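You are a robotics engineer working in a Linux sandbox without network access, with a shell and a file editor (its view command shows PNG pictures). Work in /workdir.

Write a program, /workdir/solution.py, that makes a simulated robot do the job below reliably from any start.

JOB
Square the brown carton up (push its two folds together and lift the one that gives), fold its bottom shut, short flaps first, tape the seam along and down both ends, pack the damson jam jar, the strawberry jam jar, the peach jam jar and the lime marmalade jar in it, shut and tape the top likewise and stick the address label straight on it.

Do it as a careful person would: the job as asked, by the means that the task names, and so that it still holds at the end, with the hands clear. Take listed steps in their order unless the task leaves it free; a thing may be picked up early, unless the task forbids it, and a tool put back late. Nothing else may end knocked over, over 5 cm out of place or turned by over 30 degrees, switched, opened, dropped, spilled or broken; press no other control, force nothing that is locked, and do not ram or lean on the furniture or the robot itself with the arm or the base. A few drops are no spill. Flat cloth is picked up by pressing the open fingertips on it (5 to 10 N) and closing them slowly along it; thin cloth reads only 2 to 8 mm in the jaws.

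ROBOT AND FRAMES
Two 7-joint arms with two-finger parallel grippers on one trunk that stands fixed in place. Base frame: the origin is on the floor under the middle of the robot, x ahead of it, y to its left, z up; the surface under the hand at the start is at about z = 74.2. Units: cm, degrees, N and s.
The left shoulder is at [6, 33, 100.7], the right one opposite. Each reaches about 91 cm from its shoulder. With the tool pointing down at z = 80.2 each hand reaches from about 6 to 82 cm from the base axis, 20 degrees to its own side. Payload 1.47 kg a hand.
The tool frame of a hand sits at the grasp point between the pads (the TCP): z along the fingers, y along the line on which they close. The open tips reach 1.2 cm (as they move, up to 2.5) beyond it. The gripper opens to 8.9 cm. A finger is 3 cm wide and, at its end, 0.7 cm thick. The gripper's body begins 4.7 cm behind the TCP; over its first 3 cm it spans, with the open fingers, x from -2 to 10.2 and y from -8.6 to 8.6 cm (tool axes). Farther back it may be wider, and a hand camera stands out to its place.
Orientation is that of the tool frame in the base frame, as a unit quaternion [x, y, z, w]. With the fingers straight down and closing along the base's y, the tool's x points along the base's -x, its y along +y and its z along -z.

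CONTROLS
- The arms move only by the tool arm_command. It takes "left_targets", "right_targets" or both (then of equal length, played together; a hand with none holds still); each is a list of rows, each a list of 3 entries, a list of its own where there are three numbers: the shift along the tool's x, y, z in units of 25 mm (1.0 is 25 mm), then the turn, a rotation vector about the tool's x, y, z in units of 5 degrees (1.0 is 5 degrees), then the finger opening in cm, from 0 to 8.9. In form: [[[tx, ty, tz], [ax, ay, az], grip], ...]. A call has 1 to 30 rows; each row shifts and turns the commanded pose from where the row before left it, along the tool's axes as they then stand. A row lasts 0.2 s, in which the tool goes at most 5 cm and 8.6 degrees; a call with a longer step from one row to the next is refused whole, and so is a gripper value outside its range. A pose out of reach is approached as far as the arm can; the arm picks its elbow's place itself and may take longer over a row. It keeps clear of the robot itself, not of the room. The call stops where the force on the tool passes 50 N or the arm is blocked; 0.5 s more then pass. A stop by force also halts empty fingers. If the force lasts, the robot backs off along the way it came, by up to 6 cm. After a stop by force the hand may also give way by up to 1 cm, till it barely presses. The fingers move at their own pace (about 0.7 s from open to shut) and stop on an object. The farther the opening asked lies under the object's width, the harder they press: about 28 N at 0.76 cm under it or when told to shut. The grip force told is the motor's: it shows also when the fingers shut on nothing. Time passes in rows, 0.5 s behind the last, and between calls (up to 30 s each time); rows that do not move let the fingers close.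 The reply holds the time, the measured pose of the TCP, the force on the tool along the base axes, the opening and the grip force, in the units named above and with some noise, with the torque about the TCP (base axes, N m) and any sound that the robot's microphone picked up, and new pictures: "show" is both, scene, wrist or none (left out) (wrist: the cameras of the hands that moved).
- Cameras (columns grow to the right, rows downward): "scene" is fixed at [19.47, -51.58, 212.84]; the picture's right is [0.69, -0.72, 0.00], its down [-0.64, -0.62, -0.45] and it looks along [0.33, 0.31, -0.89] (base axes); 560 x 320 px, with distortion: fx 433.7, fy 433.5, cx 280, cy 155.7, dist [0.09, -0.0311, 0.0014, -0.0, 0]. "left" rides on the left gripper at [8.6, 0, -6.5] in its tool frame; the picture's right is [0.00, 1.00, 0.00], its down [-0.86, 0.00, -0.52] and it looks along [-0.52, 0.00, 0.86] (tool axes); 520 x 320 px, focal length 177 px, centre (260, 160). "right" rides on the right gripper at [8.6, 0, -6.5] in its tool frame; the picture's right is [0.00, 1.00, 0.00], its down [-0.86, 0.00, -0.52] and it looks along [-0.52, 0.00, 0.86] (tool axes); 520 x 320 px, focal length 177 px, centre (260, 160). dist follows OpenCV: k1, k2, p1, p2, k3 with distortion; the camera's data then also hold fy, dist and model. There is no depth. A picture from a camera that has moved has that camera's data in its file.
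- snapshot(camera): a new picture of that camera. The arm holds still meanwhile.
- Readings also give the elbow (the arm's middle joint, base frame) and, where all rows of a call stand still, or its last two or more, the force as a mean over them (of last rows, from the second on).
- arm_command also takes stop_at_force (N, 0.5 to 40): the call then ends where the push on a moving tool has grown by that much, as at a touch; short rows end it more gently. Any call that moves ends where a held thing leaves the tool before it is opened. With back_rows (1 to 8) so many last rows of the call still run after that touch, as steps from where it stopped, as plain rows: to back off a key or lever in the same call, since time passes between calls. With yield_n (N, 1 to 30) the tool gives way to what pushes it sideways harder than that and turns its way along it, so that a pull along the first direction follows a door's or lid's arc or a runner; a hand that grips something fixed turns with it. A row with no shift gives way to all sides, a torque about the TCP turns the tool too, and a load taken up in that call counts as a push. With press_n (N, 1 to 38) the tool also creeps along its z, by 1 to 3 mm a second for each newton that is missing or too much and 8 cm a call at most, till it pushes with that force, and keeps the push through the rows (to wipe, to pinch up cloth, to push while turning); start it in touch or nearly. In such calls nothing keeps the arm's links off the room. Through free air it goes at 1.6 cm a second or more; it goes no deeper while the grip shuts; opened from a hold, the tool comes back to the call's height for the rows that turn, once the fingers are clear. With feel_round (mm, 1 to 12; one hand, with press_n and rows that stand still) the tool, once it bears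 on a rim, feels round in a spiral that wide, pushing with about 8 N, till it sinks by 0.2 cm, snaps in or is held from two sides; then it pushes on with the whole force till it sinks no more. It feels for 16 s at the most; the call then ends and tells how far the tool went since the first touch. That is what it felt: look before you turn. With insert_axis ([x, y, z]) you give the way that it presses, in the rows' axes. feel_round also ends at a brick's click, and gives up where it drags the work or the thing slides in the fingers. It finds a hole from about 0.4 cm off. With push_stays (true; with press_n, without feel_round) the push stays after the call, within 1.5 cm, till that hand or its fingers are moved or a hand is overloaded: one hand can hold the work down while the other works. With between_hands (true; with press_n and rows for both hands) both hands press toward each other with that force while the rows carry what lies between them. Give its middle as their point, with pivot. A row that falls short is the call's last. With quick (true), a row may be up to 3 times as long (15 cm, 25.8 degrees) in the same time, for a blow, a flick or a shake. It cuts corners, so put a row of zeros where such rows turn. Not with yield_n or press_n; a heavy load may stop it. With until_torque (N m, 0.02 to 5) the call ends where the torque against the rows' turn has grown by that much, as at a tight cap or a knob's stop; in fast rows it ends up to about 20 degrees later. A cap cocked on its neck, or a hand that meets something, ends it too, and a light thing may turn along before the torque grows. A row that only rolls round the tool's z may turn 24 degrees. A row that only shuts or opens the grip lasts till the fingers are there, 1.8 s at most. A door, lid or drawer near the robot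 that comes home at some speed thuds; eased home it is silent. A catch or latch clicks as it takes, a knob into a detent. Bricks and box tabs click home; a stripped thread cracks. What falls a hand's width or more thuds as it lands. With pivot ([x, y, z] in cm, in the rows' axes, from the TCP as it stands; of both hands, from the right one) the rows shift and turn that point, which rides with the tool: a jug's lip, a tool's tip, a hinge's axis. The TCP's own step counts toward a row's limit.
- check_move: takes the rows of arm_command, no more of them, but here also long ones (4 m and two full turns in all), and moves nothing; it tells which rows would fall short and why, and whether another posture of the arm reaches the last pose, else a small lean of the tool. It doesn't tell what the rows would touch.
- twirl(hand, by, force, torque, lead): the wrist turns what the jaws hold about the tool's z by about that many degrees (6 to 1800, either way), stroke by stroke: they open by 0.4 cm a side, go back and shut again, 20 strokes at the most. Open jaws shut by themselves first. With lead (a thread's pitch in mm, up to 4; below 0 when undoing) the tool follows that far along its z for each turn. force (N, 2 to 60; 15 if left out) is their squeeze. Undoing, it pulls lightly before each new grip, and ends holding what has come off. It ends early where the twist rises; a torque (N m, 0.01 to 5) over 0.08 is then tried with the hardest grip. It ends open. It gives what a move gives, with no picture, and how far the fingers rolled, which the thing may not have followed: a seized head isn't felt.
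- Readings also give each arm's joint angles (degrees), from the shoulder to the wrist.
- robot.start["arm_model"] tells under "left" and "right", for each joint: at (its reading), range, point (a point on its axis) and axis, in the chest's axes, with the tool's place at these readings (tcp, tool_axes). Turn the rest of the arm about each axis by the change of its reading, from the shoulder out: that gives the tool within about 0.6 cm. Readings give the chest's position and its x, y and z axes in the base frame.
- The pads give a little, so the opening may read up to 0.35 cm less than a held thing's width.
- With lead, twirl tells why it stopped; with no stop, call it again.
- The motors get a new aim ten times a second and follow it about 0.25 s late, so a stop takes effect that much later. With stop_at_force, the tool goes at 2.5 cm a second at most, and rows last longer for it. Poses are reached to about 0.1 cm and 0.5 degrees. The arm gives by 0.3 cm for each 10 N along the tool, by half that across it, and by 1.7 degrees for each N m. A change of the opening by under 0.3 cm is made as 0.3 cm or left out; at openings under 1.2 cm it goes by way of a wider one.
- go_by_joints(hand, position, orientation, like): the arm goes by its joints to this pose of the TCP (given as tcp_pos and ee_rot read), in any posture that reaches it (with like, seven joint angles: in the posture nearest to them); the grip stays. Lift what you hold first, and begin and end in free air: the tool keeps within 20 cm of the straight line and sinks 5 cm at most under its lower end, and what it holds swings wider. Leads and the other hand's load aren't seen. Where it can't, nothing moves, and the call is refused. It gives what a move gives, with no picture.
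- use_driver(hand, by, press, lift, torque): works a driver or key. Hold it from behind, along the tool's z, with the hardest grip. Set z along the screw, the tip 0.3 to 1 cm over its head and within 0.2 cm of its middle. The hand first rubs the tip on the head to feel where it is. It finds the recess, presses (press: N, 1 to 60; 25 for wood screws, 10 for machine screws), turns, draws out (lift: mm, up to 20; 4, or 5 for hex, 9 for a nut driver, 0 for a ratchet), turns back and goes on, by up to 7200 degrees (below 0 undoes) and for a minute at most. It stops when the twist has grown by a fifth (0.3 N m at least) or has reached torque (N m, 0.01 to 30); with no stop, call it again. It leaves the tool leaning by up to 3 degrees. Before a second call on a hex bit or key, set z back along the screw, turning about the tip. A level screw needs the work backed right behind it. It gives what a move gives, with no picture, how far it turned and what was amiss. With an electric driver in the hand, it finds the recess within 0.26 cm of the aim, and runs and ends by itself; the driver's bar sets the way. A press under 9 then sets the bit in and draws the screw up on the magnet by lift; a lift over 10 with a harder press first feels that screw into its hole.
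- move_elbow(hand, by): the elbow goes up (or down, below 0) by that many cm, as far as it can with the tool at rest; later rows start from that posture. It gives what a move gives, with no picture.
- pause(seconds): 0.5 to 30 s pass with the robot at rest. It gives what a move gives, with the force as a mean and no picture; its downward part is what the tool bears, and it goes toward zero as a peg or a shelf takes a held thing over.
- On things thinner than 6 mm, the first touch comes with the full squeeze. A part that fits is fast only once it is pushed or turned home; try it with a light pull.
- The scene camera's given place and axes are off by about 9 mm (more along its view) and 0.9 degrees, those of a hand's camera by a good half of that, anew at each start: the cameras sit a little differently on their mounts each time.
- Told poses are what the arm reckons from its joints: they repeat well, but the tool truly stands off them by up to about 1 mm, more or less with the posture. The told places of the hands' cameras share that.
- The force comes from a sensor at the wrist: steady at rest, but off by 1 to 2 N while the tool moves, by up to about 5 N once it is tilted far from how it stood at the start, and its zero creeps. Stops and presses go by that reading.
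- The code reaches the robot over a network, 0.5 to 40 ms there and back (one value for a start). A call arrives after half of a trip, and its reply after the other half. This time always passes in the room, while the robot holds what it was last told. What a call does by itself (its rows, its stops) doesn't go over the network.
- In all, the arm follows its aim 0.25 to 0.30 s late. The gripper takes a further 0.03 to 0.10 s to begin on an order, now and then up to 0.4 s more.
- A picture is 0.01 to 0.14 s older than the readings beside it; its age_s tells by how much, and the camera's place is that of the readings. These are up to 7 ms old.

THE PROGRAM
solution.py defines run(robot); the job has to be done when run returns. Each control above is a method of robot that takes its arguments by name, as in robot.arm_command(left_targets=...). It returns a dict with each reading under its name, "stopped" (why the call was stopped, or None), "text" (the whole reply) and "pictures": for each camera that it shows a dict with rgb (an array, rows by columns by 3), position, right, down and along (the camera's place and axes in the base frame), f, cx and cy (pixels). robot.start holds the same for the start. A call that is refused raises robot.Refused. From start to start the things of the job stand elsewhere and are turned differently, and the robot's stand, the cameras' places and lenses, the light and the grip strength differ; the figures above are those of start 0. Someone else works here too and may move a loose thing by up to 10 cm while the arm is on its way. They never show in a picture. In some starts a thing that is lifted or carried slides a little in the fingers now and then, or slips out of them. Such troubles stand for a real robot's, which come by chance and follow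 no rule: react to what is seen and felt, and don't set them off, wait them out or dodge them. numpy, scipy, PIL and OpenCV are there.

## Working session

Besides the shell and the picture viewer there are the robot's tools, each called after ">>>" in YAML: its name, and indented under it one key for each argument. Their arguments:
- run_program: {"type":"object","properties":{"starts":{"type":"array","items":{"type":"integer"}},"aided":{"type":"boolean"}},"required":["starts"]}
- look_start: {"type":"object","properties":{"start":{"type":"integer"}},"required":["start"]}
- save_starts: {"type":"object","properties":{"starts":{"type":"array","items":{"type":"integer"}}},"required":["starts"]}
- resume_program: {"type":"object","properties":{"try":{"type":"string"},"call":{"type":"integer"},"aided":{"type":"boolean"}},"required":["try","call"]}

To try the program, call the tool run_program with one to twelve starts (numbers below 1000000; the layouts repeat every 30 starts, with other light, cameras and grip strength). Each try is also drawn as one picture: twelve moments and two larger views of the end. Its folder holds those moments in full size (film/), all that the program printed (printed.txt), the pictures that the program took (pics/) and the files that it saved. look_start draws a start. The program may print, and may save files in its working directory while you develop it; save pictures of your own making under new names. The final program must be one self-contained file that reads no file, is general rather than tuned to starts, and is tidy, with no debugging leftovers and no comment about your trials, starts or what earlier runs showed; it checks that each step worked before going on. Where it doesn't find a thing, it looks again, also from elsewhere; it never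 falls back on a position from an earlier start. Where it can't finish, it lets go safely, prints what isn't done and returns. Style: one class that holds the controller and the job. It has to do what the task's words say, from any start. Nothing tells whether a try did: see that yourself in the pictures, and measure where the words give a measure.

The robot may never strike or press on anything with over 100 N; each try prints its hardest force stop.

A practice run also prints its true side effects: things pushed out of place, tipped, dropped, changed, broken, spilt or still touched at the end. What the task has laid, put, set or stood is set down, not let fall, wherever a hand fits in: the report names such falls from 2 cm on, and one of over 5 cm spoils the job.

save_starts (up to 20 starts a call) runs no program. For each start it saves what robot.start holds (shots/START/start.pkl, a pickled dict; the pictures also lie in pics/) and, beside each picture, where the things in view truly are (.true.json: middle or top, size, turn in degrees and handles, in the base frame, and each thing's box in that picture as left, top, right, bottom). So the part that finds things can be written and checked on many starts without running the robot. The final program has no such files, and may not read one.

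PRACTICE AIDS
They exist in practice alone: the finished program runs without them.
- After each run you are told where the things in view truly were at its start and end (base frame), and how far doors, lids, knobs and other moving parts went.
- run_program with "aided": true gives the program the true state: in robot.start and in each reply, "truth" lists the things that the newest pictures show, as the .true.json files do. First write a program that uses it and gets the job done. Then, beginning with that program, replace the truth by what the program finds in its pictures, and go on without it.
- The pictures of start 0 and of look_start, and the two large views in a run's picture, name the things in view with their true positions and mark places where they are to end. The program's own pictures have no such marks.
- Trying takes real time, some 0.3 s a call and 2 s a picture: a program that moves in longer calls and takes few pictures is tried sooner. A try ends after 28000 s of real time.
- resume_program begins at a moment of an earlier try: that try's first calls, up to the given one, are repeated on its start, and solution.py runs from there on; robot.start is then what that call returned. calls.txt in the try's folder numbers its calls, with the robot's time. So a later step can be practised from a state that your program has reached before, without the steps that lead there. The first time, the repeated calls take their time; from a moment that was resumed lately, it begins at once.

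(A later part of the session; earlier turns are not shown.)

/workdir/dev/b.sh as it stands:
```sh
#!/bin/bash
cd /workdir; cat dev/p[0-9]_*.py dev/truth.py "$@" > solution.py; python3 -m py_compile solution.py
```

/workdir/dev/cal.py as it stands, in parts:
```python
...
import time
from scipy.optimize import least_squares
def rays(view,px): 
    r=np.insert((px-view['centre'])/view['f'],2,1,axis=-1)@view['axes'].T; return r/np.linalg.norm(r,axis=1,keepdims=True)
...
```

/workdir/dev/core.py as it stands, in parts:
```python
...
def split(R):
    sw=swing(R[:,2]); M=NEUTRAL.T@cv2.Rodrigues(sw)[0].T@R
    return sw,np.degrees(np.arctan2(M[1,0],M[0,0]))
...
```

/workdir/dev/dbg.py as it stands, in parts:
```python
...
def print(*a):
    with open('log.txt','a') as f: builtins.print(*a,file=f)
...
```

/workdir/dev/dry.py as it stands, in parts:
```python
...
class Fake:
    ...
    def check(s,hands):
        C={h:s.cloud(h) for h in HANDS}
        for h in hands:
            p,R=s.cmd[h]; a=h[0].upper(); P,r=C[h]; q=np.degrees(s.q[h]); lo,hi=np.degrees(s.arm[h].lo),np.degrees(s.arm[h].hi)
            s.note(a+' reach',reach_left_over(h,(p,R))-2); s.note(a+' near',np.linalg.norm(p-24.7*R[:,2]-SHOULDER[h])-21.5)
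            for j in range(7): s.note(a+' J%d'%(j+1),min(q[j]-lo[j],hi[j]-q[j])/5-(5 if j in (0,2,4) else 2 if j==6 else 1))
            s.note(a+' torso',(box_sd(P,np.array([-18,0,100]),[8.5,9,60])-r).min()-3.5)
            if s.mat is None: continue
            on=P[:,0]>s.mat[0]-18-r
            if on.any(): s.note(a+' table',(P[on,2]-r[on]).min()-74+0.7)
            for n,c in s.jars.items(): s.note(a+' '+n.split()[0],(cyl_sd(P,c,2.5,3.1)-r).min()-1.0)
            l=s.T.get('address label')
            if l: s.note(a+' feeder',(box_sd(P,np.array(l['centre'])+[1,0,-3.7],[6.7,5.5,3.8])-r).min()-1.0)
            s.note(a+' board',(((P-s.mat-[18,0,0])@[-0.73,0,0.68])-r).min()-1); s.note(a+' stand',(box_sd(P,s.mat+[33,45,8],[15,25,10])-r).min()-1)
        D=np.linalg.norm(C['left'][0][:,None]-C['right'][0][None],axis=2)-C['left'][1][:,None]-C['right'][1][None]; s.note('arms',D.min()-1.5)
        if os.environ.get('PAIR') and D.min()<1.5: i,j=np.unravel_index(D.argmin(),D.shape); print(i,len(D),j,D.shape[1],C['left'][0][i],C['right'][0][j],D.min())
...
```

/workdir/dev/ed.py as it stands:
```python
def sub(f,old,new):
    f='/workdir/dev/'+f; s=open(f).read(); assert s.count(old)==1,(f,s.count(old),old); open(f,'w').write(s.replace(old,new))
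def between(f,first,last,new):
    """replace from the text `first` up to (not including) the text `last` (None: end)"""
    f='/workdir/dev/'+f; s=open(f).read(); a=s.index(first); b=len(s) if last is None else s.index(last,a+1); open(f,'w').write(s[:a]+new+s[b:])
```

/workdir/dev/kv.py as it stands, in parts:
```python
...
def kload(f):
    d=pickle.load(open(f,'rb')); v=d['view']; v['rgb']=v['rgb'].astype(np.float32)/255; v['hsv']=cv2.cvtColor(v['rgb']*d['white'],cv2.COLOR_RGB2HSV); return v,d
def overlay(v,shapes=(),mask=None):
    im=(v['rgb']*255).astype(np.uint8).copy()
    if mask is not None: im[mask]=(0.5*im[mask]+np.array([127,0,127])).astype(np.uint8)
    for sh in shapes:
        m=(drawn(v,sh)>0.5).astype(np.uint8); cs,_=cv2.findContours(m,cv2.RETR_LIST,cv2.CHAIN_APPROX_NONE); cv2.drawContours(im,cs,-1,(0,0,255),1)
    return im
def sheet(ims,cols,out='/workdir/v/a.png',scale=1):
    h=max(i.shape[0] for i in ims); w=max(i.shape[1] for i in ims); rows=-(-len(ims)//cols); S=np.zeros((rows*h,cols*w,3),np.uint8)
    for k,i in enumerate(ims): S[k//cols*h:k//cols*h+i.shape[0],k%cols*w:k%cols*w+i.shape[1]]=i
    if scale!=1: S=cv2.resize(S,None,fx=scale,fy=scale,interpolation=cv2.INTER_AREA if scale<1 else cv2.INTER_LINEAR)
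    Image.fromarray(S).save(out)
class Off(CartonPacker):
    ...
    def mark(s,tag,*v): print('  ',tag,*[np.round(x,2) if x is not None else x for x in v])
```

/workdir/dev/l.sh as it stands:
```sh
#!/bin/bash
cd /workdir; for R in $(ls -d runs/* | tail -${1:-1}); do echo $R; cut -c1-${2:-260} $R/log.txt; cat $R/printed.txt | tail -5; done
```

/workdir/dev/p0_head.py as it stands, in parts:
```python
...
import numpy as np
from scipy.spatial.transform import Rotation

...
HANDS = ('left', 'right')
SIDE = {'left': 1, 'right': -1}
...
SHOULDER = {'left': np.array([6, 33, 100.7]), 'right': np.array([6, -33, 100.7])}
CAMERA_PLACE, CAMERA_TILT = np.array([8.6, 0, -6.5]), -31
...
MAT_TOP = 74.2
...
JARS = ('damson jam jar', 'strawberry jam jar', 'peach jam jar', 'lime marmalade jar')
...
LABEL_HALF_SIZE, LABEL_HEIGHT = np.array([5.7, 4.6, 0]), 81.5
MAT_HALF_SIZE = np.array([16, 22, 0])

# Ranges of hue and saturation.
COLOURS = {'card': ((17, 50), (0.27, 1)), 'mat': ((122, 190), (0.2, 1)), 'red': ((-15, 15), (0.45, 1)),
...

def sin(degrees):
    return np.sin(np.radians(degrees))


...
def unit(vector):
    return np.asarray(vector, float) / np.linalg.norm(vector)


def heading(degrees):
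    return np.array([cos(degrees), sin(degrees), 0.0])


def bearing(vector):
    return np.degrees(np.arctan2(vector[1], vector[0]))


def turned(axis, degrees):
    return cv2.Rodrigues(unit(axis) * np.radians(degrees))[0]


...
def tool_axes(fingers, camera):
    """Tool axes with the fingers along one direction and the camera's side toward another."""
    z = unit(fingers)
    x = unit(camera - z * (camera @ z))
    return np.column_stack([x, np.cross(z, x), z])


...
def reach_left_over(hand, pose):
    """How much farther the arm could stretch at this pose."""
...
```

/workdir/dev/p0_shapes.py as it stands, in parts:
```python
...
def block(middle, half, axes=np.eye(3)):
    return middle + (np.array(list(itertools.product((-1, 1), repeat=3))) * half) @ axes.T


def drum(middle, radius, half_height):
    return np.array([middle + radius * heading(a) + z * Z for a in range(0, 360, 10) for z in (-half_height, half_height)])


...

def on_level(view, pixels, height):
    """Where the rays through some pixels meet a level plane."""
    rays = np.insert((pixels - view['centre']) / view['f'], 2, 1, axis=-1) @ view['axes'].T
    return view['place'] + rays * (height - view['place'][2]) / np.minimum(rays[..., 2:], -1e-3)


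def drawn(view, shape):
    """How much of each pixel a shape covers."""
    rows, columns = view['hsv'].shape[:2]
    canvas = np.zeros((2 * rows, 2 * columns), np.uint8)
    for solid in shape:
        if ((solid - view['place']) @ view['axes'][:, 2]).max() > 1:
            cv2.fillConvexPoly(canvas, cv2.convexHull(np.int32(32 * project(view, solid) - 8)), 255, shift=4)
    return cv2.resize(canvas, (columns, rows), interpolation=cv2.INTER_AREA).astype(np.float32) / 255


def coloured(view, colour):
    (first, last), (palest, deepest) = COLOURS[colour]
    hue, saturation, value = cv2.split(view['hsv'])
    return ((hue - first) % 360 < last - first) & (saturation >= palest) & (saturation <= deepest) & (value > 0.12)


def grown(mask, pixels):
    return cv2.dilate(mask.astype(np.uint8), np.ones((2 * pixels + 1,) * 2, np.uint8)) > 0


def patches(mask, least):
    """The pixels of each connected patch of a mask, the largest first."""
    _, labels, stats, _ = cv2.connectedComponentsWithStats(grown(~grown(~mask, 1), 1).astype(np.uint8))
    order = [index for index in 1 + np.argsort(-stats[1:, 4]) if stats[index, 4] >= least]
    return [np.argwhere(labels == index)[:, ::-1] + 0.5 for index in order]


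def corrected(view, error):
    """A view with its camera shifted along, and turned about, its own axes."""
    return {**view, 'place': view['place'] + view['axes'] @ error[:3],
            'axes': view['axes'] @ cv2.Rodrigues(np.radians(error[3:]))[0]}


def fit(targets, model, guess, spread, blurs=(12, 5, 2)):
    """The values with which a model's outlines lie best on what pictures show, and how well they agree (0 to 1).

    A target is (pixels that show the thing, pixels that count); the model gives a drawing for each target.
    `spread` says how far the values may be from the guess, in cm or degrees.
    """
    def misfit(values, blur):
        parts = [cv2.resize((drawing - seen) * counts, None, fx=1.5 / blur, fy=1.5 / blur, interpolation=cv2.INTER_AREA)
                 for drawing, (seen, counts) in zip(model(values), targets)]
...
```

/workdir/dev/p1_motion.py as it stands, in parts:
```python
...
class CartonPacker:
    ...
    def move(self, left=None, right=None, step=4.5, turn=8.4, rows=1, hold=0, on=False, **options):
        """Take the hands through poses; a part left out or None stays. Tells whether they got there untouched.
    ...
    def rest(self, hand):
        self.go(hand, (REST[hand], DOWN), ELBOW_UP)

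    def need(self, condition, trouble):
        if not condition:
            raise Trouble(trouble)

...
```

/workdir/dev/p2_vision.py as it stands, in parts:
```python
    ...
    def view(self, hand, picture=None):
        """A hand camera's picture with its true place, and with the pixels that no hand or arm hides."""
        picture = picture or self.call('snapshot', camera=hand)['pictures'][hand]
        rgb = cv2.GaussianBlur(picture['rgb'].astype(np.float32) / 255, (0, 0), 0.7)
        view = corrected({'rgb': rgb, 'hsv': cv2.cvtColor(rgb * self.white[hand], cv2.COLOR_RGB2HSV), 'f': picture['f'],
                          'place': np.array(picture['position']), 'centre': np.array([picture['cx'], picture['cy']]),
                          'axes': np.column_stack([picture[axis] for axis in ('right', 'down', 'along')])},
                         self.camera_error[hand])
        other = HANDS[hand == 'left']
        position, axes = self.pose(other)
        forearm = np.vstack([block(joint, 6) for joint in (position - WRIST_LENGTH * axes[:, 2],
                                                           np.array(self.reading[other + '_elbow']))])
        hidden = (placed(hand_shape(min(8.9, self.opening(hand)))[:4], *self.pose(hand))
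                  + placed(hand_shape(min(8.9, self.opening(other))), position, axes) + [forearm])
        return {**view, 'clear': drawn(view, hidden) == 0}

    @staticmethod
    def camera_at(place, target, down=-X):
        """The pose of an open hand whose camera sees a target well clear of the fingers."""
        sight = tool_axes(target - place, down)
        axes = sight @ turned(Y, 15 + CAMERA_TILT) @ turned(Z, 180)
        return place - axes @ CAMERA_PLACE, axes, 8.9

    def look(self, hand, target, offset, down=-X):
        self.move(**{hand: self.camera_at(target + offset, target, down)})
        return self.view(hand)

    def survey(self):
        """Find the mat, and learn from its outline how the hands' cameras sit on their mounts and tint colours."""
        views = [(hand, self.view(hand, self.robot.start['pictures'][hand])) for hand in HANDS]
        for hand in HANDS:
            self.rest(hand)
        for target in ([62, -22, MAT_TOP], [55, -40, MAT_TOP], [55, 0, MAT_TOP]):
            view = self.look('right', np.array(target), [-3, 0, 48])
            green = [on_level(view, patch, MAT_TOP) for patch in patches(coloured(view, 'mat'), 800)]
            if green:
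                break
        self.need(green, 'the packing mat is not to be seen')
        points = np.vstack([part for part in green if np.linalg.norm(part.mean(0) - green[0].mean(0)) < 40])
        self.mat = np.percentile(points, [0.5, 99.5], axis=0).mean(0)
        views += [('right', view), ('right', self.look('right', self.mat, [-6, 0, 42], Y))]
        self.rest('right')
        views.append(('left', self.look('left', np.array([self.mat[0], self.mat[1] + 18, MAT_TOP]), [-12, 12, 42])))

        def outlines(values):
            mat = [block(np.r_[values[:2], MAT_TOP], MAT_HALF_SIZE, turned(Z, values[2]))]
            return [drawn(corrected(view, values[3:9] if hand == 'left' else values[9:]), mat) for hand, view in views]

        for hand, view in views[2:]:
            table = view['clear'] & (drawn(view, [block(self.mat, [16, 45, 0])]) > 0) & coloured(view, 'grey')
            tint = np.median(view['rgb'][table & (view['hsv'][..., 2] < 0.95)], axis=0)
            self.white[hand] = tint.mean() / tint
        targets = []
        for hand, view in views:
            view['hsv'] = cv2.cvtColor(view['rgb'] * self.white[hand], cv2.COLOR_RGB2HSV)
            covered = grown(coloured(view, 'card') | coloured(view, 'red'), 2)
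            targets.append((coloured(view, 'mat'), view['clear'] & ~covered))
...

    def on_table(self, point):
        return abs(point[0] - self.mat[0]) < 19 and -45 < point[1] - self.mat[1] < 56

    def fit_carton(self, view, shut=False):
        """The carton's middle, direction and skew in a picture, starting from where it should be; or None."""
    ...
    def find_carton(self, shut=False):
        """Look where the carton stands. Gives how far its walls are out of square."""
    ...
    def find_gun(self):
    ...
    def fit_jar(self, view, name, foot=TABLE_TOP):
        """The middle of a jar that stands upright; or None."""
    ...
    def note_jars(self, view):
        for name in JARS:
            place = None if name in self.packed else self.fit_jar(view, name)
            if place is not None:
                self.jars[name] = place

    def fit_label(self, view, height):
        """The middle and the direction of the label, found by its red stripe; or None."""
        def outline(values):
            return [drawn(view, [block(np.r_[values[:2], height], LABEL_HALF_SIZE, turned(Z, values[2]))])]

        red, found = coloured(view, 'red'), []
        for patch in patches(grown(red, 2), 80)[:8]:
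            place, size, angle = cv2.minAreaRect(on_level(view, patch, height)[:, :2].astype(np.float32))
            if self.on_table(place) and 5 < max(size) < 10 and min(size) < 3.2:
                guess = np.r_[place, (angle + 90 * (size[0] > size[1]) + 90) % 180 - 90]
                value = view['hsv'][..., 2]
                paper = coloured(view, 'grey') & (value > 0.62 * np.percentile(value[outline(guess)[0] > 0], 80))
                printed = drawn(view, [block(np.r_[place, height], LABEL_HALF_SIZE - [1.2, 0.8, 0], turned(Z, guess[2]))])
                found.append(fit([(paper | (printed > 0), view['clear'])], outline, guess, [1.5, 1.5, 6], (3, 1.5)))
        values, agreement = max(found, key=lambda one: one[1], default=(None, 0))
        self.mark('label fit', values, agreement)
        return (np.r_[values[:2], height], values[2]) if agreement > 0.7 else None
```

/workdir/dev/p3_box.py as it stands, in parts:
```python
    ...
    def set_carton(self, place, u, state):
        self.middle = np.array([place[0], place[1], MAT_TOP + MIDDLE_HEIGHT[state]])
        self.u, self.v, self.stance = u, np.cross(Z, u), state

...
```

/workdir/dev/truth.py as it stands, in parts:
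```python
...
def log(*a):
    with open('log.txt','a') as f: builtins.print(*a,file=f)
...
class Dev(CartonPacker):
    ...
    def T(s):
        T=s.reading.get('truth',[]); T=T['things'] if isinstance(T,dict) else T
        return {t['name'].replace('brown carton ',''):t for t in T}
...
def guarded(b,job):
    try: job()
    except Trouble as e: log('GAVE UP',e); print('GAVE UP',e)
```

```bash
cd /workdir && python3 - <<'E'
exec(open('/workdir/dev/kv.py').read())
ims=[]
for k in (42,50,59):
    for f in ('k004_right','k009_left','k017_left','k019_left'):
        v,d=kload(f'/workdir/runs/048_start{k}/{f}.pkl'); T=d['truth']; out=[]
        for n in JARS:
            if n not in T: continue
            c=np.array(T[n]['centre']); m=(drawn(v,[drum(c+3.1*Z,1.3,0)])>0.9)&v['clear']
            if m.sum(): out.append(n[:3]+str(np.median(v['hsv'][m],axis=0)))
        m=coloured(v,'card')&(drawn(v,[block(np.r_[T['inside']['top'][:2],74.5],[5,5,0])])>0) if 'inside' in T else None
        print(k,f,*out,'card',np.median(v['hsv'][m],axis=0) if m is not None and m.sum() else None)
        if f in('k017_left','k019_left'): ims.append(overlay(v))
sheet(ims,2)
E
```

```text
42 k004_right dam[286.74   0.61   0.54] str[5.45 0.89 0.76] pea[22.87  0.74  0.85] lim[95.56  0.64  0.49] card [30.61  0.49  0.8 ]
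42 k009_left dam[287.87   0.59   0.6 ] str[4.76 0.86 0.81] pea[22.01  0.71  0.94] lim[94.7   0.6   0.54] card [30.28  0.49  0.85]
42 k017_left str[4.18 0.81 0.76] pea[23.68  0.65  0.86] lim[103.03   0.58   0.57] card [33.9   0.39  0.79]
42 k019_left dam[274.78   0.62   0.68] str[3.97 0.79 0.8 ] pea[25.21  0.68  0.91] lim[104.07   0.53   0.58] card [33.89  0.4   0.77]
50 k004_right dam[284.57   0.55   0.76] str[3.85 0.75 0.98] pea[20.83  0.57  1.  ] lim[97.43  0.55  0.72] card [31.86  0.46  0.95]
50 k009_left dam[288.25   0.54   0.71] str[4.26 0.77 0.97] pea[19.73  0.6   0.99] lim[94.47  0.53  0.69] card [30.25  0.48  0.98]
50 k017_left dam[274.21   0.6    0.7 ] str[2.45 0.7  0.83] lim[105.35   0.49   0.65] card [34.38  0.38  0.84]
50 k019_left dam[273.36   0.57   0.75] str[1.16 0.59 0.89] pea[20.62  0.53  0.88] lim[105.74   0.49   0.68] card [34.39  0.38  0.89]
59 k004_right dam[279.16   0.54   0.69] pea[22.87  0.65  0.97] lim[102.07   0.54   0.62] card [33.49  0.44  0.79]
59 k009_left dam[280.     0.55   0.68] str[4.09 0.82 0.83] pea[23.19  0.68  0.94] lim[101.92   0.53   0.61] card [32.97  0.44  0.83]
59 k017_left dam[274.39   0.57   0.74] str[2.84 0.76 0.85] pea[23.62  0.65  0.94] lim[106.33   0.49   0.65] card [34.12  0.39  0.83]
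59 k019_left dam[274.65   0.6    0.72] str[0.9  0.59 0.87] pea[23.17  0.64  0.95] lim[107.54   0.46   0.66] card [34.05  0.39  0.86]
```

View /workdir/v/a.png

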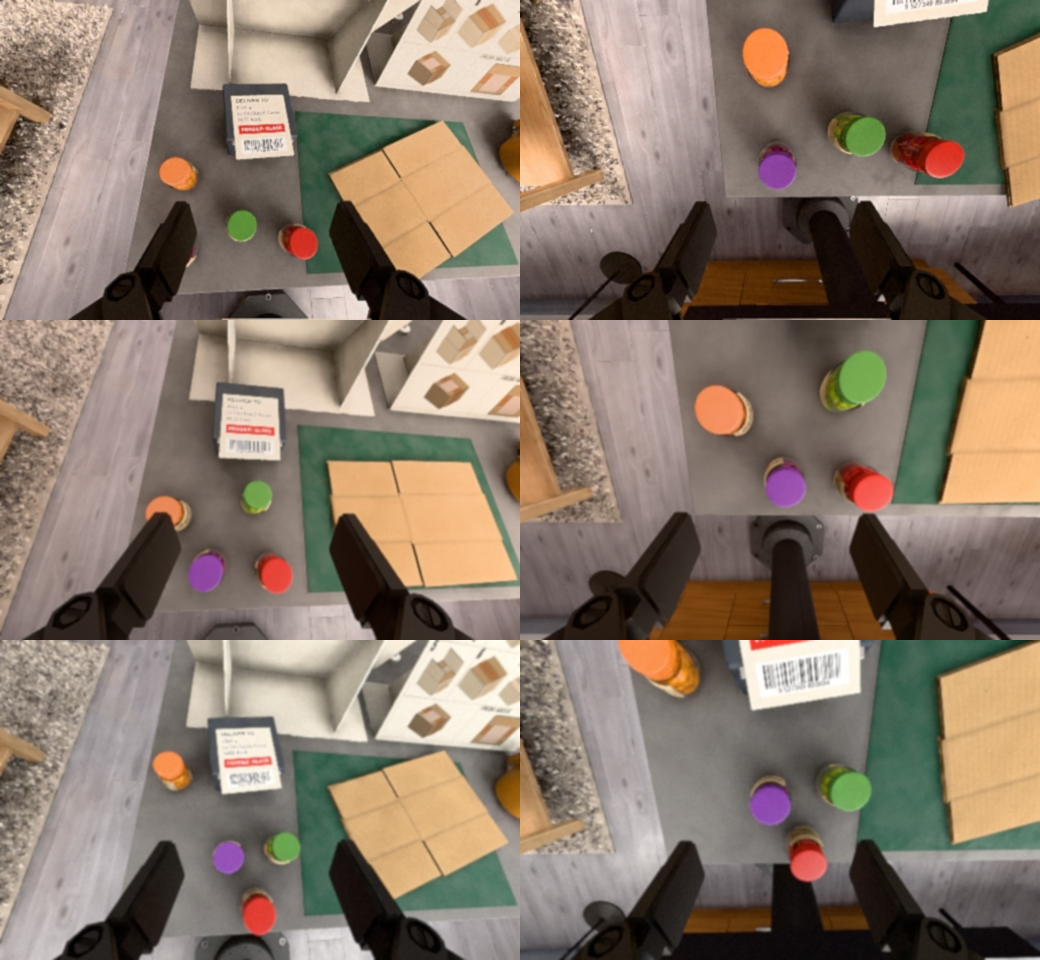

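```bash
cd /workdir && python3 - <<'E'
exec(open('dev/ed.py').read())
between('p0_head.py','# Ranges of hue and saturation.','def sin(','''# Ranges of hue, each with a range of saturation.
COLOURS = {'card': [(17, 50, 0.27, 1)], 'mat': [(122, 190, 0.2, 1)], 'red': [(-15, 15, 0.45, 1)],
           'grey': [(0, 360, 0, 0.24)], 'damson jam jar': [(255, 335, 0.33, 1)],
           'strawberry jam jar': [(-15, 13, 0.45, 1)], 'peach jam jar': [(14, 27, 0.42, 1), (27, 42, 0.6, 1)],
           'lime marmalade jar': [(58, 120, 0.33, 1)]}


''')
sub('p0_head.py','from scipy.spatial.transform','from scipy.optimize import least_squares\nfrom scipy.spatial.transform')
between('p0_shapes.py','def coloured(','def grown(','''def coloured(view, colour):
    hue, saturation, value = cv2.split(view['hsv'])
    return (value > 0.12) & np.any([((hue - first) % 360 < last - first) & (palest <= saturation) & (saturation <= deepest)
                                    for first, last, palest, deepest in COLOURS[colour]], axis=0)


''')
between('p0_shapes.py','def on_level(','def drawn(','''def rays(view, pixels):
    return np.insert((pixels - view['centre']) / view['f'], 2, 1, axis=-1) @ view['axes'].T


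def on_level(view, pixels, height):
    """Where the rays through some pixels meet a level plane."""
    along = rays(view, pixels)
    return view['place'] + along * (height - view['place'][2]) / np.minimum(along[..., 2:], -1e-3)


''')
sub('p0_shapes.py','def fit(targets','''def mount_errors(views):
    """How the hands' cameras must sit on their mounts for the rays to the same spots in different views to meet."""
    def gaps(one, other, pixels, other_pixels):
        base = unit(other['place'] - one['place'])
        a, b = (along / np.linalg.norm(along, axis=1, keepdims=True) for along in (rays(one, pixels), rays(other, other_pixels)))
        across_a, across_b = np.cross(base, a), np.cross(base, b)
        return one['f'] * (across_a * b).sum(1) / np.sqrt((across_a ** 2 + across_b ** 2).sum(1))

    def misfit(errors):
        true = [corrected(view, errors[:6] if view['hand'] == 'left' else errors[6:]) for view in views]
        return np.concatenate([gaps(true[i], true[j], a, b) for i, j, a, b in pairs] + [0.5 * errors])

    finder, pairs = cv2.SIFT_create(contrastThreshold=0.01, enable_precise_upscale=True), []
    spots = [finder.detectAndCompute(np.uint8(255 * view['rgb'].mean(2)), np.uint8(view['clear'])) for view in views]
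    for i, j in itertools.combinations(range(len(views)), 2):
        alike = [spots[i][0][best.queryIdx].pt + spots[j][0][best.trainIdx].pt
                 for best, second in cv2.BFMatcher().knnMatch(spots[i][1], spots[j][1], k=2)
                 if best.distance < 0.75 * second.distance]
        if len(alike) >= 8 and np.linalg.norm(views[i]['place'] - views[j]['place']) > 5:
            a, b = np.hsplit(np.array(alike) + 0.5, 2)
            near = abs(gaps(views[i], views[j], a, b)) < 8
            pairs.append((i, j, a[near], b[near]))
    errors = np.zeros(12)
    for scale in (2, 0.3):
        errors = least_squares(misfit, errors, loss='cauchy', f_scale=scale).x
    return {'left': errors[:6], 'right': errors[6:]}


def fit(targets''')
sub('p2_vision.py',"view = corrected({'rgb': rgb, 'hsv'","view = corrected({'hand': hand, 'rgb': rgb, 'hsv'")
between('p2_vision.py','    @staticmethod\n    def camera_at','    def on_table','''    @staticmethod
    def camera_at(hand, target, offset, down=-X):
        """The pose of an open hand whose camera sees a target well clear of the fingers, from as near an offset as it can."""
        place = target + offset
        while True:
            axes = tool_axes(target - place, down) @ turned(Y, 15 + CAMERA_TILT) @ turned(Z, 180)
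            pose = place - axes @ CAMERA_PLACE, axes, 8.9
            if reach_left_over(hand, pose) > 2.5:
                return pose
            place = place + unit(SHOULDER[hand] + 10 * Z - place)

    def look(self, hand, target, offset, down=-X):
        self.move(**{hand: self.camera_at(hand, target, offset, down)})
        return self.view(hand)

    def survey(self):
        """Find the mat and the jars, and learn how the hands' cameras sit on their mounts and tint colours."""
        views = [self.view(hand, self.robot.start['pictures'][hand]) for hand in HANDS]
        for hand in HANDS:
            self.rest(hand)
        for target in ([62, -22, MAT_TOP], [55, -40, MAT_TOP], [55, 0, MAT_TOP]):
            views.append(self.look('right', np.array(target), [-3, 0, 48]))
            self.mat = self.fit_mat(views[-1])
            if self.mat is not None:
                break
        self.need(self.mat is not None, 'the packing mat is not to be seen')
        overview, targets = len(views) - 1, {'left': self.mat + 33 * Y, 'right': self.mat - 17 * Y}
        for offset, twist in (((-5, 4, 29), 60), ((-24, 5, 27), -5), ((-7, 0, 40), -10)):
            self.move(**{hand: self.camera_at(hand, target, np.multiply(offset, [1, SIDE[hand], 1]),
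                                              -heading(SIDE[hand] * twist)) for hand, target in targets.items()})
            views += [self.view(hand) for hand in HANDS]
        self.camera_error = mount_errors(views)
        self.mark('calibrated', *self.camera_error.values())
        for view in views[-2:]:
            table = view['clear'] & (drawn(view, [block(self.mat, [16, 45, 0])]) > 0) & coloured(view, 'grey')
            tint = np.median(view['rgb'][table & (view['hsv'][..., 2] < 0.95)], axis=0)
            self.white[view['hand']] = tint.mean() / tint
        views = [{**corrected(view, self.camera_error[view['hand']]),
                  'hsv': cv2.cvtColor(view['rgb'] * self.white[view['hand']], cv2.COLOR_RGB2HSV)} for view in views]
        self.mat, self.overview = self.fit_mat(views[overview]), views[-1]
        self.mark('mat', self.mat)
        for view in views[-4::2]:
            self.note_jars(view)
        self.rest('left')

    @staticmethod
    def fit_mat(view):
        """The middle of the green mat; or None."""
        green = [on_level(view, patch, MAT_TOP) for patch in patches(coloured(view, 'mat'), 300)]
        if not green or len(green[0]) < 1000:
            return None
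        points = np.vstack([part for part in green if np.linalg.norm(part.mean(0) - green[0].mean(0)) < 45])
        covered = grown(coloured(view, 'card') | coloured(view, 'red'), 2)
        values, _ = fit([(coloured(view, 'mat'), view['clear'] & ~covered)],
                        lambda values: [drawn(view, [block(np.r_[values, MAT_TOP], MAT_HALF_SIZE)])],
                        np.percentile(points[:, :2], [0.5, 99.5], axis=0).mean(0), [5, 5])
        return np.r_[values, MAT_TOP]

''')
E
python3 - <<'E'
exec(open('/workdir/dev/kv.py').read())
v,d=kload('/workdir/runs/048_start59/k017_left.pkl'); o=Off(d); print(o.mat,d['truth']['address label'])
red=coloured(v,'red')
for p in patches(grown(red,2),80)[:8]: print(len(p),cv2.minAreaRect(on_level(v,p,81.5)[:,:2].astype(np.float32)))
for k in (42,50):
    v,d=kload(f'/workdir/runs/048_start{k}/k017_left.pkl'); red=coloured(v,'red')
    for p in patches(grown(red,2),80)[:8]: print(k,len(p),cv2.minAreaRect(on_level(v,p,81.5)[:,:2].astype(np.float32)))
E
```

```text
[ 56.1 -28.1  74.2] {'name': 'address label', 'centre': [64.7, 4.3, 81.5], 'size': [9.2, 11.4, 0.0], 'yaw': -82.0, 'tilt': 0, 'foot_top_z': [81.4, 81.6]}
1418 ((41.99737548828125, 1.8597145080566406), (5.067342758178711, 4.63343620300293), 30.873620986938477)
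490 ((63.35039520263672, 3.968285083770752), (2.002070426940918, 8.183465957641602), 10.333580017089844)
42 1185 ((55.94795227050781, 7.196359634399414), (5.380913257598877, 4.480094909667969), 88.54074096679688)
42 562 ((72.85498809814453, 12.41566276550293), (2.042581081390381, 8.132400512695312), 6.599236488342285)
50 1301 ((59.435184478759766, -3.7516491413116455), (4.968979835510254, 4.857518196105957), 89.51934051513672)
50 531 ((80.84545135498047, -0.1778273582458496), (2.0774857997894287, 8.341608047485352), 0.15486007928848267)
```

```bash
cd /workdir && python3 - <<'E'
exec(open('/workdir/dev/kv.py').read())
for k in (42,50,59):
  for f in ('k009_left','k017_left'):
    v,d=kload(f'/workdir/runs/048_start{k}/{f}.pkl'); o=Off(d); print(k,f,o.mat,d['truth']['address label']['centre'],d['truth']['address label']['yaw'])
    o.fit_label(v,81.5); o.fit_jar(v,JARS[2]); print(d['truth'].get(JARS[2],{}).get('centre'))
E
diff <(sed -n '/def fit_label/,/^    # ---/p' runs/048_start59/solution.py) <(sed -n '/def fit_label/,$p' dev/p2_vision.py)
```

```text
42 k009_left [ 66.27 -18.1   74.2 ] [74.0, 12.6, 81.5] -83.0
   label fit [73.5  12.5   6.97] 0.97
   fit peach jam jar [65.55 25.46] 0.96
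[66.1, 25.8, 77.1]
42 k017_left [ 66.27 -18.1   74.2 ] [74.0, 12.6, 81.5] -83.0
   label fit [73.62 12.52  6.68] 0.96
   fit peach jam jar [65.64 25.41] 0.9
[66.1, 25.8, 77.1]
50 k009_left [ 71.   -32.73  74.2 ] [80.7, -0.5, 81.5] -89.0
   label fit [81.9   0.07  1.35] 0.93
   fit peach jam jar [67.9  12.13] 0.9
[66.9, 11.2, 77.1]
50 k017_left [ 71.   -32.73  74.2 ] [80.7, -0.5, 81.5] -89.0
   label fit [81.58 -0.12  0.01] 0.89
   fit peach jam jar [67.28 11.97] 0.35
[66.9, 11.2, 77.1]
59 k009_left [ 55.86 -27.32  74.2 ] [64.7, 4.3, 81.5] -82.0
   label fit [64.71  5.03  8.38] 0.95
   fit peach jam jar [63.64 17.76] 0.96
[63.7, 17.0, 77.1]
59 k017_left [ 56.1 -28.1  74.2] [64.7, 4.3, 81.5] -82.0
   label fit [64.04  4.11  9.69] 0.95
   fit peach jam jar [62.39 16.39] 0.91
[63.7, 17.0, 77.1]
19d18
<     # ---------------------------------------------------------------- places
```

```bash
cd /workdir && python3 - <<'E'
exec(open('dev/ed.py').read())
sub('p2_vision.py',"""            place, size, angle = cv2.minAreaRect(on_level(view, patch, height)[:, :2].astype(np.float32))
            if self.on_table(place) and 5 < max(size) < 10 and min(size) < 3.2:
                guess = np.r_[place, (angle + 90 * (size[0] > size[1]) + 90) % 180 - 90]
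""","""            points = on_level(view, patch, height)[:, :2]
            place, (variances, directions) = points.mean(0), np.linalg.eigh(np.cov(points.T))
            width, length = np.sqrt(12 * variances)
            if self.on_table(place) and 5 < length < 11 and width < 3.5:
                guess = np.r_[place, (bearing(directions[:, 0]) + 90) % 180 - 90]
""")
E
cat > dev/x3.py <<'E'
def run(robot):
    import time; b=Dev(robot)
    def job():
        t=time.process_time(); b.survey(); log('cpu',time.process_time()-t,b.white); b.set_carton(b.mat,-Y,'flat'); b.fit_carton(b.overview); b.find_carton(); log('   TRUE',b.T().get('brown carton'),b.T().get('inside')); b.find_gun(); b.rest('right')
        l=b.look('left',b.mat+[10,31,7],[-10,3,26]); r=b.fit_label(l,LABEL_HEIGHT); T=b.T(); log('   ERR label',r and (r[0]-T['address label']['centre'],r[1]-T['address label']['yaw']-90))
        log('   ERR jars',*[(b.jars[n]-T[n]['centre'])[:2] if n in b.jars and n in T else n for n in JARS])
        log('cpu',time.process_time()-t)
    guarded(b,job)
E
dev/b.sh dev/x3.py
```

```text
(no output)
```

>>> run_program:
  starts: [49,59,50,31]
  aided: true

```text
start 49: the program ran to its end; ended at 36 s after 23 calls; force stops 0; side effects: none; picture: runs/049_start49/film.png
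truly, at the start (base frame, cm): damson jam jar middle [65.0, 21.2, 77.1], turned 55.0 degrees; brown carton inside top [62.8, -12.0, 81.5], turned -89.0 degrees; strawberry jam jar middle [65.4, 10.8, 77.1], turned 173.0 degrees; peach jam jar middle [74.9, 24.1, 77.1], turned 25.0 degrees; lime marmalade jar middle [74.5, 10.0, 77.1], turned 81.0 degrees; address label middle [86.0, 13.0, 81.5], turned -90.0 degrees; brown carton left bottom flap middle [58.9, -9.0, 75.0], turned to 0.0 degrees (shut 90.0, open 0.0); brown carton front bottom flap middle [58.6, -12.0, 74.4], turned to 0.0 degrees (shut 90.0, open 0.0); brown carton back bottom flap middle [58.8, -26.0, 75.3], turned to 0.0 degrees (shut 90.0, open 0.0); brown carton left wall middle [66.7, -8.9, 75.0], turned to 2.0 degrees (shut 90.0, open 0.0)
truly, at the end (base frame, cm): brown carton middle [66.7, -11.9, 74.4], turned -89.0 degrees; damson jam jar middle [65.0, 21.2, 77.1], turned 55.0 degrees; brown carton inside top [62.8, -12.0, 81.5], turned -89.0 degrees; strawberry jam jar middle [65.4, 10.8, 77.1], turned 173.0 degrees; peach jam jar middle [74.9, 24.1, 77.1], turned 25.0 degrees; lime marmalade jar middle [74.5, 10.0, 77.1], turned 81.0 degrees; address label middle [86.0, 13.0, 81.5], turned -90.0 degrees; label feeder middle [88.6, 13.0, 77.7], turned -90.0 degrees; brown carton left top flap middle [74.4, -8.8, 75.0], turned to 0.0 degrees (shut 90.0, open 0.0); brown carton left wall middle [66.7, -8.9, 75.0], turned to 2.0 degrees (shut 90.0, open 0.0); brown carton front top flap middle [74.9, -11.8, 74.4], turned to 0.0 degrees (shut 90.0, open 0.0); brown carton left bottom flap middle [58.9, -9.0, 75.0], turned to 0.0 degrees (shut 90.0, open 0.0); biscuit press leaflet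 middle [105.6, 6.0, 87.3], turned 90.0 degrees; brown carton front bottom flap middle [58.6, -12.0, 74.4], turned to 0.0 degrees (shut 90.0, open 0.0); brown carton back bottom flap middle [58.8, -26.0, 75.3], turned to 0.0 degrees (shut 90.0, open 0.0)
truly, parts that move: brown carton left bottom flap turns from 90 (shut) to 0 (open) degrees: 0 at the start, 0 to 0 on the way, 0 at the end; brown carton front bottom flap turns from 90 (shut) to 0 (open) degrees: 0 at the start, 0 to 0 on the way, 0 at the end; brown carton back bottom flap turns from 90 (shut) to 0 (open) degrees: 0 at the start, 0 to 0 on the way, 0 at the end; brown carton left wall turns from 90 (shut) to 0 (open) degrees: 2 at the start, 2 to 2 on the way, 2 at the end; brown carton back wall turns from 90 (shut) to 0 (open) degrees: 178 at the start, 178 to 178 on the way, 178 at the end; brown carton back top flap turns from 90 (shut) to 0 (open) degrees: 0 at the start, 0 to 0 on the way, 0 at the end; brown carton front top flap turns from 90 (shut) to 0 (open) degrees: 0 at the start, 0 to 0 on the way, 0 at the end; brown carton left top flap turns from 90 (shut) to 0 (open) degrees: 0 at the start, 0 to 0 on the way, 0 at the end

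start 59: the program ran to its end; ended at 33 s after 21 calls; force stops 0; side effects: none; picture: runs/049_start59/film.png
truly, at the start (base frame, cm): damson jam jar middle [49.4, 6.7, 77.1], turned 110.0 degrees; brown carton inside top [51.8, -27.2, 81.5], turned -71.0 degrees; strawberry jam jar middle [42.0, 2.2, 77.1], turned 86.0 degrees; peach jam jar middle [63.7, 17.0, 77.1], turned -143.0 degrees; lime marmalade jar middle [50.9, -1.8, 77.1], turned -91.0 degrees; address label middle [64.7, 4.3, 81.5], turned -82.0 degrees; brown carton left wall middle [54.5, -23.0, 75.0], turned to 2.0 degrees (shut 90.0, open 0.0); brown carton left top flap middle [61.9, -20.5, 75.0], turned to 0.0 degrees (shut 90.0, open 0.0); brown carton front top flap middle [63.2, -23.3, 74.4], turned to 0.0 degrees (shut 90.0, open 0.0); brown carton left bottom flap middle [47.2, -25.5, 75.0], turned to 0.0 degrees (shut 90.0, open 0.0); brown carton front bottom flap middle [47.8, -28.5, 74.4], turned to 0.0 degrees (shut 90.0, open 0.0); brown carton back wall middle [60.0, -39.1, 75.3], turned to 178.0 degrees (shut 90.0, open 0.0); brown carton back top flap middle [67.7, -36.5, 75.3], turned to 0.0 degrees (shut 90.0, open 0.0); brown carton back bottom flap middle [52.3, -41.8, 75.3], turned to 0.0 degrees (shut 90.0, open 0.0); carton leaflet middle [86.4, -48.0, 87.3], turned -90.0 degrees; label feeder middle [67.3, 4.7, 77.7], turned -82.0 degrees
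truly, at the end (base frame, cm): brown carton middle [55.5, -25.9, 74.4], turned -71.0 degrees; damson jam jar middle [49.4, 6.7, 77.1], turned 110.0 degrees; brown carton inside top [51.8, -27.2, 81.5], turned -71.0 degrees; strawberry jam jar middle [42.0, 2.2, 77.1], turned 86.0 degrees; peach jam jar middle [63.7, 17.0, 77.1], turned -143.0 degrees; lime marmalade jar middle [50.9, -1.8, 77.1], turned -91.0 degrees; address label middle [64.7, 4.3, 81.5], turned -82.0 degrees; label feeder middle [67.3, 4.7, 77.7], turned -82.0 degrees; brown carton left top flap middle [61.9, -20.5, 75.0], turned to 0.0 degrees (shut 90.0, open 0.0); brown carton left wall middle [54.5, -23.0, 75.0], turned to 2.0 degrees (shut 90.0, open 0.0); brown carton front top flap middle [63.2, -23.3, 74.4], turned to 0.0 degrees (shut 90.0, open 0.0); biscuit press leaflet middle [85.6, -4.0, 87.3], turned 90.0 degrees; brown carton left bottom flap middle [47.2, -25.5, 75.0], turned to 0.0 degrees (shut 90.0, open 0.0); brown carton back bottom flap middle [52.3, -41.8, 75.3], turned to 0.0 degrees (shut 90.0, open 0.0); brown carton front bottom flap middle [47.8, -28.5, 74.4], turned to 0.0 degrees (shut 90.0, open 0.0); brown carton back wall middle [60.0, -39.1, 75.3], turned to 178.0 degrees (shut 90.0, open 0.0)
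truly, parts that move: brown carton left wall turns from 90 (shut) to 0 (open) degrees: 2 at the start, 2 to 2 on the way, 2 at the end; brown carton left top flap turns from 90 (shut) to 0 (open) degrees: 0 at the start, 0 to 0 on the way, 0 at the end; brown carton front top flap turns from 90 (shut) to 0 (open) degrees: 0 at the start, 0 to 0 on the way, 0 at the end; brown carton left bottom flap turns from 90 (shut) to 0 (open) degrees: 0 at the start, 0 to 0 on the way, 0 at the end; brown carton front bottom flap turns from 90 (shut) to 0 (open) degrees: 0 at the start, 0 to 0 on the way, 0 at the end; brown carton back wall turns from 90 (shut) to 0 (open) degrees: 178 at the start, 178 to 178 on the way, 178 at the end; brown carton back top flap turns from 90 (shut) to 0 (open) degrees: 0 at the start, 0 to 0 on the way, 0 at the end; brown carton back bottom flap turns from 90 (shut) to 0 (open) degrees: 0 at the start, 0 to 0 on the way, 0 at the end

start 50: the program ran to its end; ended at 37 s after 21 calls; force stops 0; side effects: none; picture: runs/049_start50/film.png
truly, at the start (base frame, cm): damson jam jar middle [59.3, 4.7, 77.1], turned 158.0 degrees; brown carton inside top [63.3, -27.0, 81.5], turned -88.0 degrees; strawberry jam jar middle [58.8, -4.7, 77.1], turned -127.0 degrees; peach jam jar middle [66.9, 11.2, 77.1], turned -7.0 degrees; lime marmalade jar middle [69.8, -2.0, 77.1], turned 8.0 degrees; address label middle [80.7, -0.5, 81.5], turned -89.0 degrees; brown carton left bottom flap middle [59.4, -24.1, 75.0], turned to 0.0 degrees (shut 90.0, open 0.0); brown carton front bottom flap middle [59.1, -27.1, 74.4], turned to 0.0 degrees (shut 90.0, open 0.0); brown carton back bottom flap middle [59.6, -41.1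, 75.3], turned to 0.0 degrees (shut 90.0, open 0.0); brown carton left wall middle [67.1, -23.8, 75.0], turned to 2.0 degrees (shut 90.0, open 0.0)
truly, at the end (base frame, cm): brown carton middle [67.3, -26.8, 74.4], turned -88.0 degrees; damson jam jar middle [59.3, 4.7, 77.1], turned 158.0 degrees; brown carton inside top [63.3, -27.0, 81.5], turned -88.0 degrees; strawberry jam jar middle [58.8, -4.7, 77.1], turned -127.0 degrees; peach jam jar middle [66.9, 11.2, 77.1], turned -7.0 degrees; lime marmalade jar middle [69.8, -2.0, 77.1], turned 8.0 degrees; address label middle [80.7, -0.5, 81.5], turned -89.0 degrees; label feeder middle [83.3, -0.5, 77.7], turned -89.0 degrees; brown carton left wall middle [67.1, -23.8, 75.0], turned to 2.0 degrees (shut 90.0, open 0.0); brown carton left top flap middle [74.9, -23.5, 75.0], turned to 0.0 degrees (shut 90.0, open 0.0); brown carton left bottom flap middle [59.4, -24.1, 75.0], turned to 0.0 degrees (shut 90.0, open 0.0); brown carton front top flap middle [75.4, -26.5, 74.4], turned to 0.0 degrees (shut 90.0, open 0.0); brown carton front bottom flap middle [59.1, -27.1, 74.4], turned to 0.0 degrees (shut 90.0, open 0.0); biscuit press leaflet middle [100.6, -9.0, 87.3], turned 90.0 degrees; brown carton back bottom flap middle [59.6, -41.1, 75.3], turned to 0.0 degrees (shut 90.0, open 0.0); brown carton back wall middle [67.8, -40.8, 75.3], turned to 178.0 degrees (shut 90.0, open 0.0)
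truly, parts that move: brown carton left bottom flap turns from 90 (shut) to 0 (open) degrees: 0 at the start, 0 to 0 on the way, 0 at the end; brown carton front bottom flap turns from 90 (shut) to 0 (open) degrees: 0 at the start, 0 to 0 on the way, 0 at the end; brown carton back bottom flap turns from 90 (shut) to 0 (open) degrees: 0 at the start, 0 to 0 on the way, 0 at the end; brown carton left wall turns from 90 (shut) to 0 (open) degrees: 2 at the start, 2 to 2 on the way, 2 at the end; brown carton back wall turns from 90 (shut) to 0 (open) degrees: 178 at the start, 178 to 178 on the way, 178 at the end; brown carton left top flap turns from 90 (shut) to 0 (open) degrees: 0 at the start, 0 to 0 on the way, 0 at the end; brown carton back top flap turns from 90 (shut) to 0 (open) degrees: 0 at the start, 0 to 0 on the way, 0 at the end; brown carton front top flap turns from 90 (shut) to 0 (open) degrees: 0 at the start, 0 to 0 on the way, 0 at the end

start 31: the program ran to its end; ended at 17 s after 8 calls; force stops 0; side effects: none; picture: runs/049_start31/film.png
truly, at the start (base frame, cm): damson jam jar middle [42.0, 15.0, 77.1], turned 100.0 degrees; brown carton inside top [51.0, -16.0, 81.5], turned -90.0 degrees; strawberry jam jar middle [50.8, 21.0, 77.1], turned 45.0 degrees; peach jam jar middle [43.5, 6.2, 77.1], turned -52.0 degrees; lime marmalade jar middle [57.2, 4.9, 77.1], turned -112.0 degrees; address label middle [66.0, 8.0, 81.5], turned -90.0 degrees; brown carton back bottom flap middle [46.9, -30.0, 75.3], turned to 0.0 degrees (shut 90.0, open 0.0); brown carton back wall middle [55.0, -30.0, 75.3], turned to 178.0 degrees (shut 90.0, open 0.0); brown carton front bottom flap middle [46.9, -16.0, 74.4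], turned to 0.0 degrees (shut 90.0, open 0.0); brown carton left bottom flap middle [47.3, -13.0, 75.0], turned to 0.0 degrees (shut 90.0, open 0.0); brown carton left wall middle [55.0, -13.0, 75.0], turned to 2.0 degrees (shut 90.0, open 0.0); brown carton back top flap middle [63.1, -30.0, 75.3], turned to 0.0 degrees (shut 90.0, open 0.0); brown carton front top flap middle [63.1, -16.0, 74.4], turned to 0.0 degrees (shut 90.0, open 0.0); brown carton left top flap middle [62.7, -13.0, 75.0], turned to 0.0 degrees (shut 90.0, open 0.0); red tape gun middle [58.4, -53.3, 76.9], turned 5.0 degrees; carton leaflet middle [86.4, -43.0, 87.3], turned -90.0 degrees
truly, at the end (base frame, cm): brown carton middle [55.0, -16.0, 74.4], turned -90.0 degrees; damson jam jar middle [42.0, 15.0, 77.1], turned 100.0 degrees; brown carton inside top [51.0, -16.0, 81.5], turned -90.0 degrees; strawberry jam jar middle [50.8, 21.0, 77.1], turned 45.0 degrees; peach jam jar middle [43.5, 6.2, 77.1], turned -52.0 degrees; lime marmalade jar middle [57.2, 4.9, 77.1], turned -112.0 degrees; address label middle [66.0, 8.0, 81.5], turned -90.0 degrees; brown carton back bottom flap middle [46.9, -30.0, 75.3], turned to 0.0 degrees (shut 90.0, open 0.0); brown carton back wall middle [55.0, -30.0, 75.3], turned to 178.0 degrees (shut 90.0, open 0.0); red tape gun middle [58.4, -53.3, 76.9], turned 5.0 degrees; brown carton front bottom flap middle [46.9, -16.0, 74.4], turned to 0.0 degrees (shut 90.0, open 0.0); brown carton left bottom flap middle [47.3, -13.0, 75.0], turned to 0.0 degrees (shut 90.0, open 0.0); brown carton back top flap middle [63.1, -30.0, 75.3], turned to 0.0 degrees (shut 90.0, open 0.0); brown carton left wall middle [55.0, -13.0, 75.0], turned to 2.0 degrees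 (shut 90.0, open 0.0); label feeder middle [68.6, 8.0, 77.7], turned -90.0 degrees; brown carton front top flap middle [63.1, -16.0, 74.4], turned to 0.0 degrees (shut 90.0, open 0.0)
truly, parts that move: brown carton back bottom flap turns from 90 (shut) to 0 (open) degrees: 0 at the start, 0 to 0 on the way, 0 at the end; brown carton back wall turns from 90 (shut) to 0 (open) degrees: 178 at the start, 178 to 178 on the way, 178 at the end; brown carton front bottom flap turns from 90 (shut) to 0 (open) degrees: 0 at the start, 0 to 0 on the way, 0 at the end; brown carton left bottom flap turns from 90 (shut) to 0 (open) degrees: 0 at the start, 0 to 0 on the way, 0 at the end; brown carton left wall turns from 90 (shut) to 0 (open) degrees: 2 at the start, 2 to 2 on the way, 2 at the end; brown carton back top flap turns from 90 (shut) to 0 (open) degrees: 0 at the start, 0 to 0 on the way, 0 at the end; brown carton front top flap turns from 90 (shut) to 0 (open) degrees: 0 at the start, 0 to 0 on the way, 0 at the end; brown carton left top flap turns from 90 (shut) to 0 (open) degrees: 0 at the start, 0 to 0 on the way, 0 at the end
GAVE UP a hand could not reach its place
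```

```bash
cd /workdir && dev/l.sh 4 200 | grep -v ' fit .*jar'
```

```text
runs/049_start31
  !! 8  ['right hand out of reach, approached as far as the arm can: row 12 (row 12: joint 4 at its end (1 is at the shoulder); short by 1.4 cm and 6.0 degrees)'] [[18, -41, 21, 172, -96, 12, 135], [3
GAVE UP a hand could not reach its place
GAVE UP a hand could not reach its place
runs/049_start49
13 calibrated [-0.41 -0.5   0.31  0.32 -0.49  0.2 ] [ 0.25 -0.34  0.05  0.   -0.7   0.51]
13 mat [ 76.28 -17.92  74.2 ]
cpu 3.552357136 {'left': array([0.92, 1.01, 1.09], dtype=float32), 'right': array([0.98, 0.97, 1.06], dtype=float32)}
14 carton fit [ 66.81 -18.91 -89.02   0.     0.  ] 0.96
16 carton fit [ 66.75 -18.92 -88.8    0.     0.  ] 0.97
18 carton fit [ 66.8  -18.93 -88.64   0.     0.  ] 0.97
   TRUE {'name': 'brown carton', 'centre': [66.7, -11.9, 74.4], 'size': [20.0, 9.1, 0.4], 'yaw': -89.0, 'tilt': 0, 'foot_top_z': [74.2, 74.5]} {'name': 'brown carton inside', 'top': [62.8, -12.0, 81.5
18 gun fit [ 76.33 -51.07   5.91] 0.87
20 gun fit [ 76.36 -51.16   6.34] 0.86
23 label fit [86.   12.96 -0.33] 0.99
   ERR label (array([-0.  , -0.04,  0.  ]), np.float64(-0.33274208409298467))
   ERR jars [-0.06  0.01] [-0.   -0.06] [-0.07  0.02] [-0.08  0.16]
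cpu 4.58833714
runs/049_start50
13 calibrated [ 0.21  0.45  0.75 -0.15  0.31 -0.59] [-0.24 -0.12  0.71  0.26  0.33  0.48]
13 mat [ 71.49 -32.86  74.2 ]
cpu 4.320642937 {'left': array([0.92, 1.  , 1.1 ], dtype=float32), 'right': array([0.94, 1.  , 1.08], dtype=float32)}
14 carton fit [ 67.54 -33.68 -87.49   0.     0.  ] 0.96
16 carton fit [ 67.53 -33.8  -87.57   0.     0.  ] 0.97
   TRUE {'name': 'brown carton', 'centre': [67.3, -26.8, 74.4], 'size': [20.0, 9.1, 0.4], 'yaw': -88.0, 'tilt': 0, 'foot_top_z': [74.2, 74.5]} {'name': 'brown carton inside', 'top': [63.3, -27.0, 81.5
16 gun fit [ 71.16 -66.15   6.01] 0.85
18 gun fit [ 71.21 -66.15   6.53] 0.84
21 label fit [80.73 -0.47  0.77] 0.95
   ERR label (array([0.03, 0.03, 0.  ]), np.float64(-0.23185158032160302))
   ERR jars [-0.06  0.02] [0.17 0.17] [-0.01 -0.19] [-0.06  0.19]
cpu 5.454058054
runs/049_start59
13 calibrated [ 0.11 -0.03  0.34  0.19  0.72 -0.12] [ 0.13  0.1  -0.54  0.23  0.22  0.05]
13 mat [ 56.07 -27.97  74.2 ]
cpu 4.355657676 {'left': array([0.97, 0.99, 1.04], dtype=float32), 'right': array([0.97, 0.99, 1.04], dtype=float32)}
14 carton fit [ 57.94 -32.56 -70.44   0.     0.  ] 0.96
16 carton fit [ 57.86 -32.46 -70.57   0.     0.  ] 0.97
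   TRUE {'name': 'brown carton', 'centre': [55.5, -25.9, 74.4], 'size': [20.0, 9.1, 0.4], 'yaw': -71.0, 'tilt': 0, 'foot_top_z': [74.2, 74.5]} {'name': 'brown carton inside', 'top': [51.8, -27.2, 81.5
16 gun fit [ 59.05 -62.74   5.77] 0.84
18 gun fit [ 58.97 -62.9    5.89] 0.86
21 label fit [64.7   4.26  8.8 ] 0.95
   ERR label (array([ 0.  , -0.04,  0.  ]), np.float64(0.7991488107276012))
   ERR jars [-0.09 -0.05] [0.02 0.03] [-0.17 -0.17] [0.07 0.1 ]
cpu 5.563988227
```

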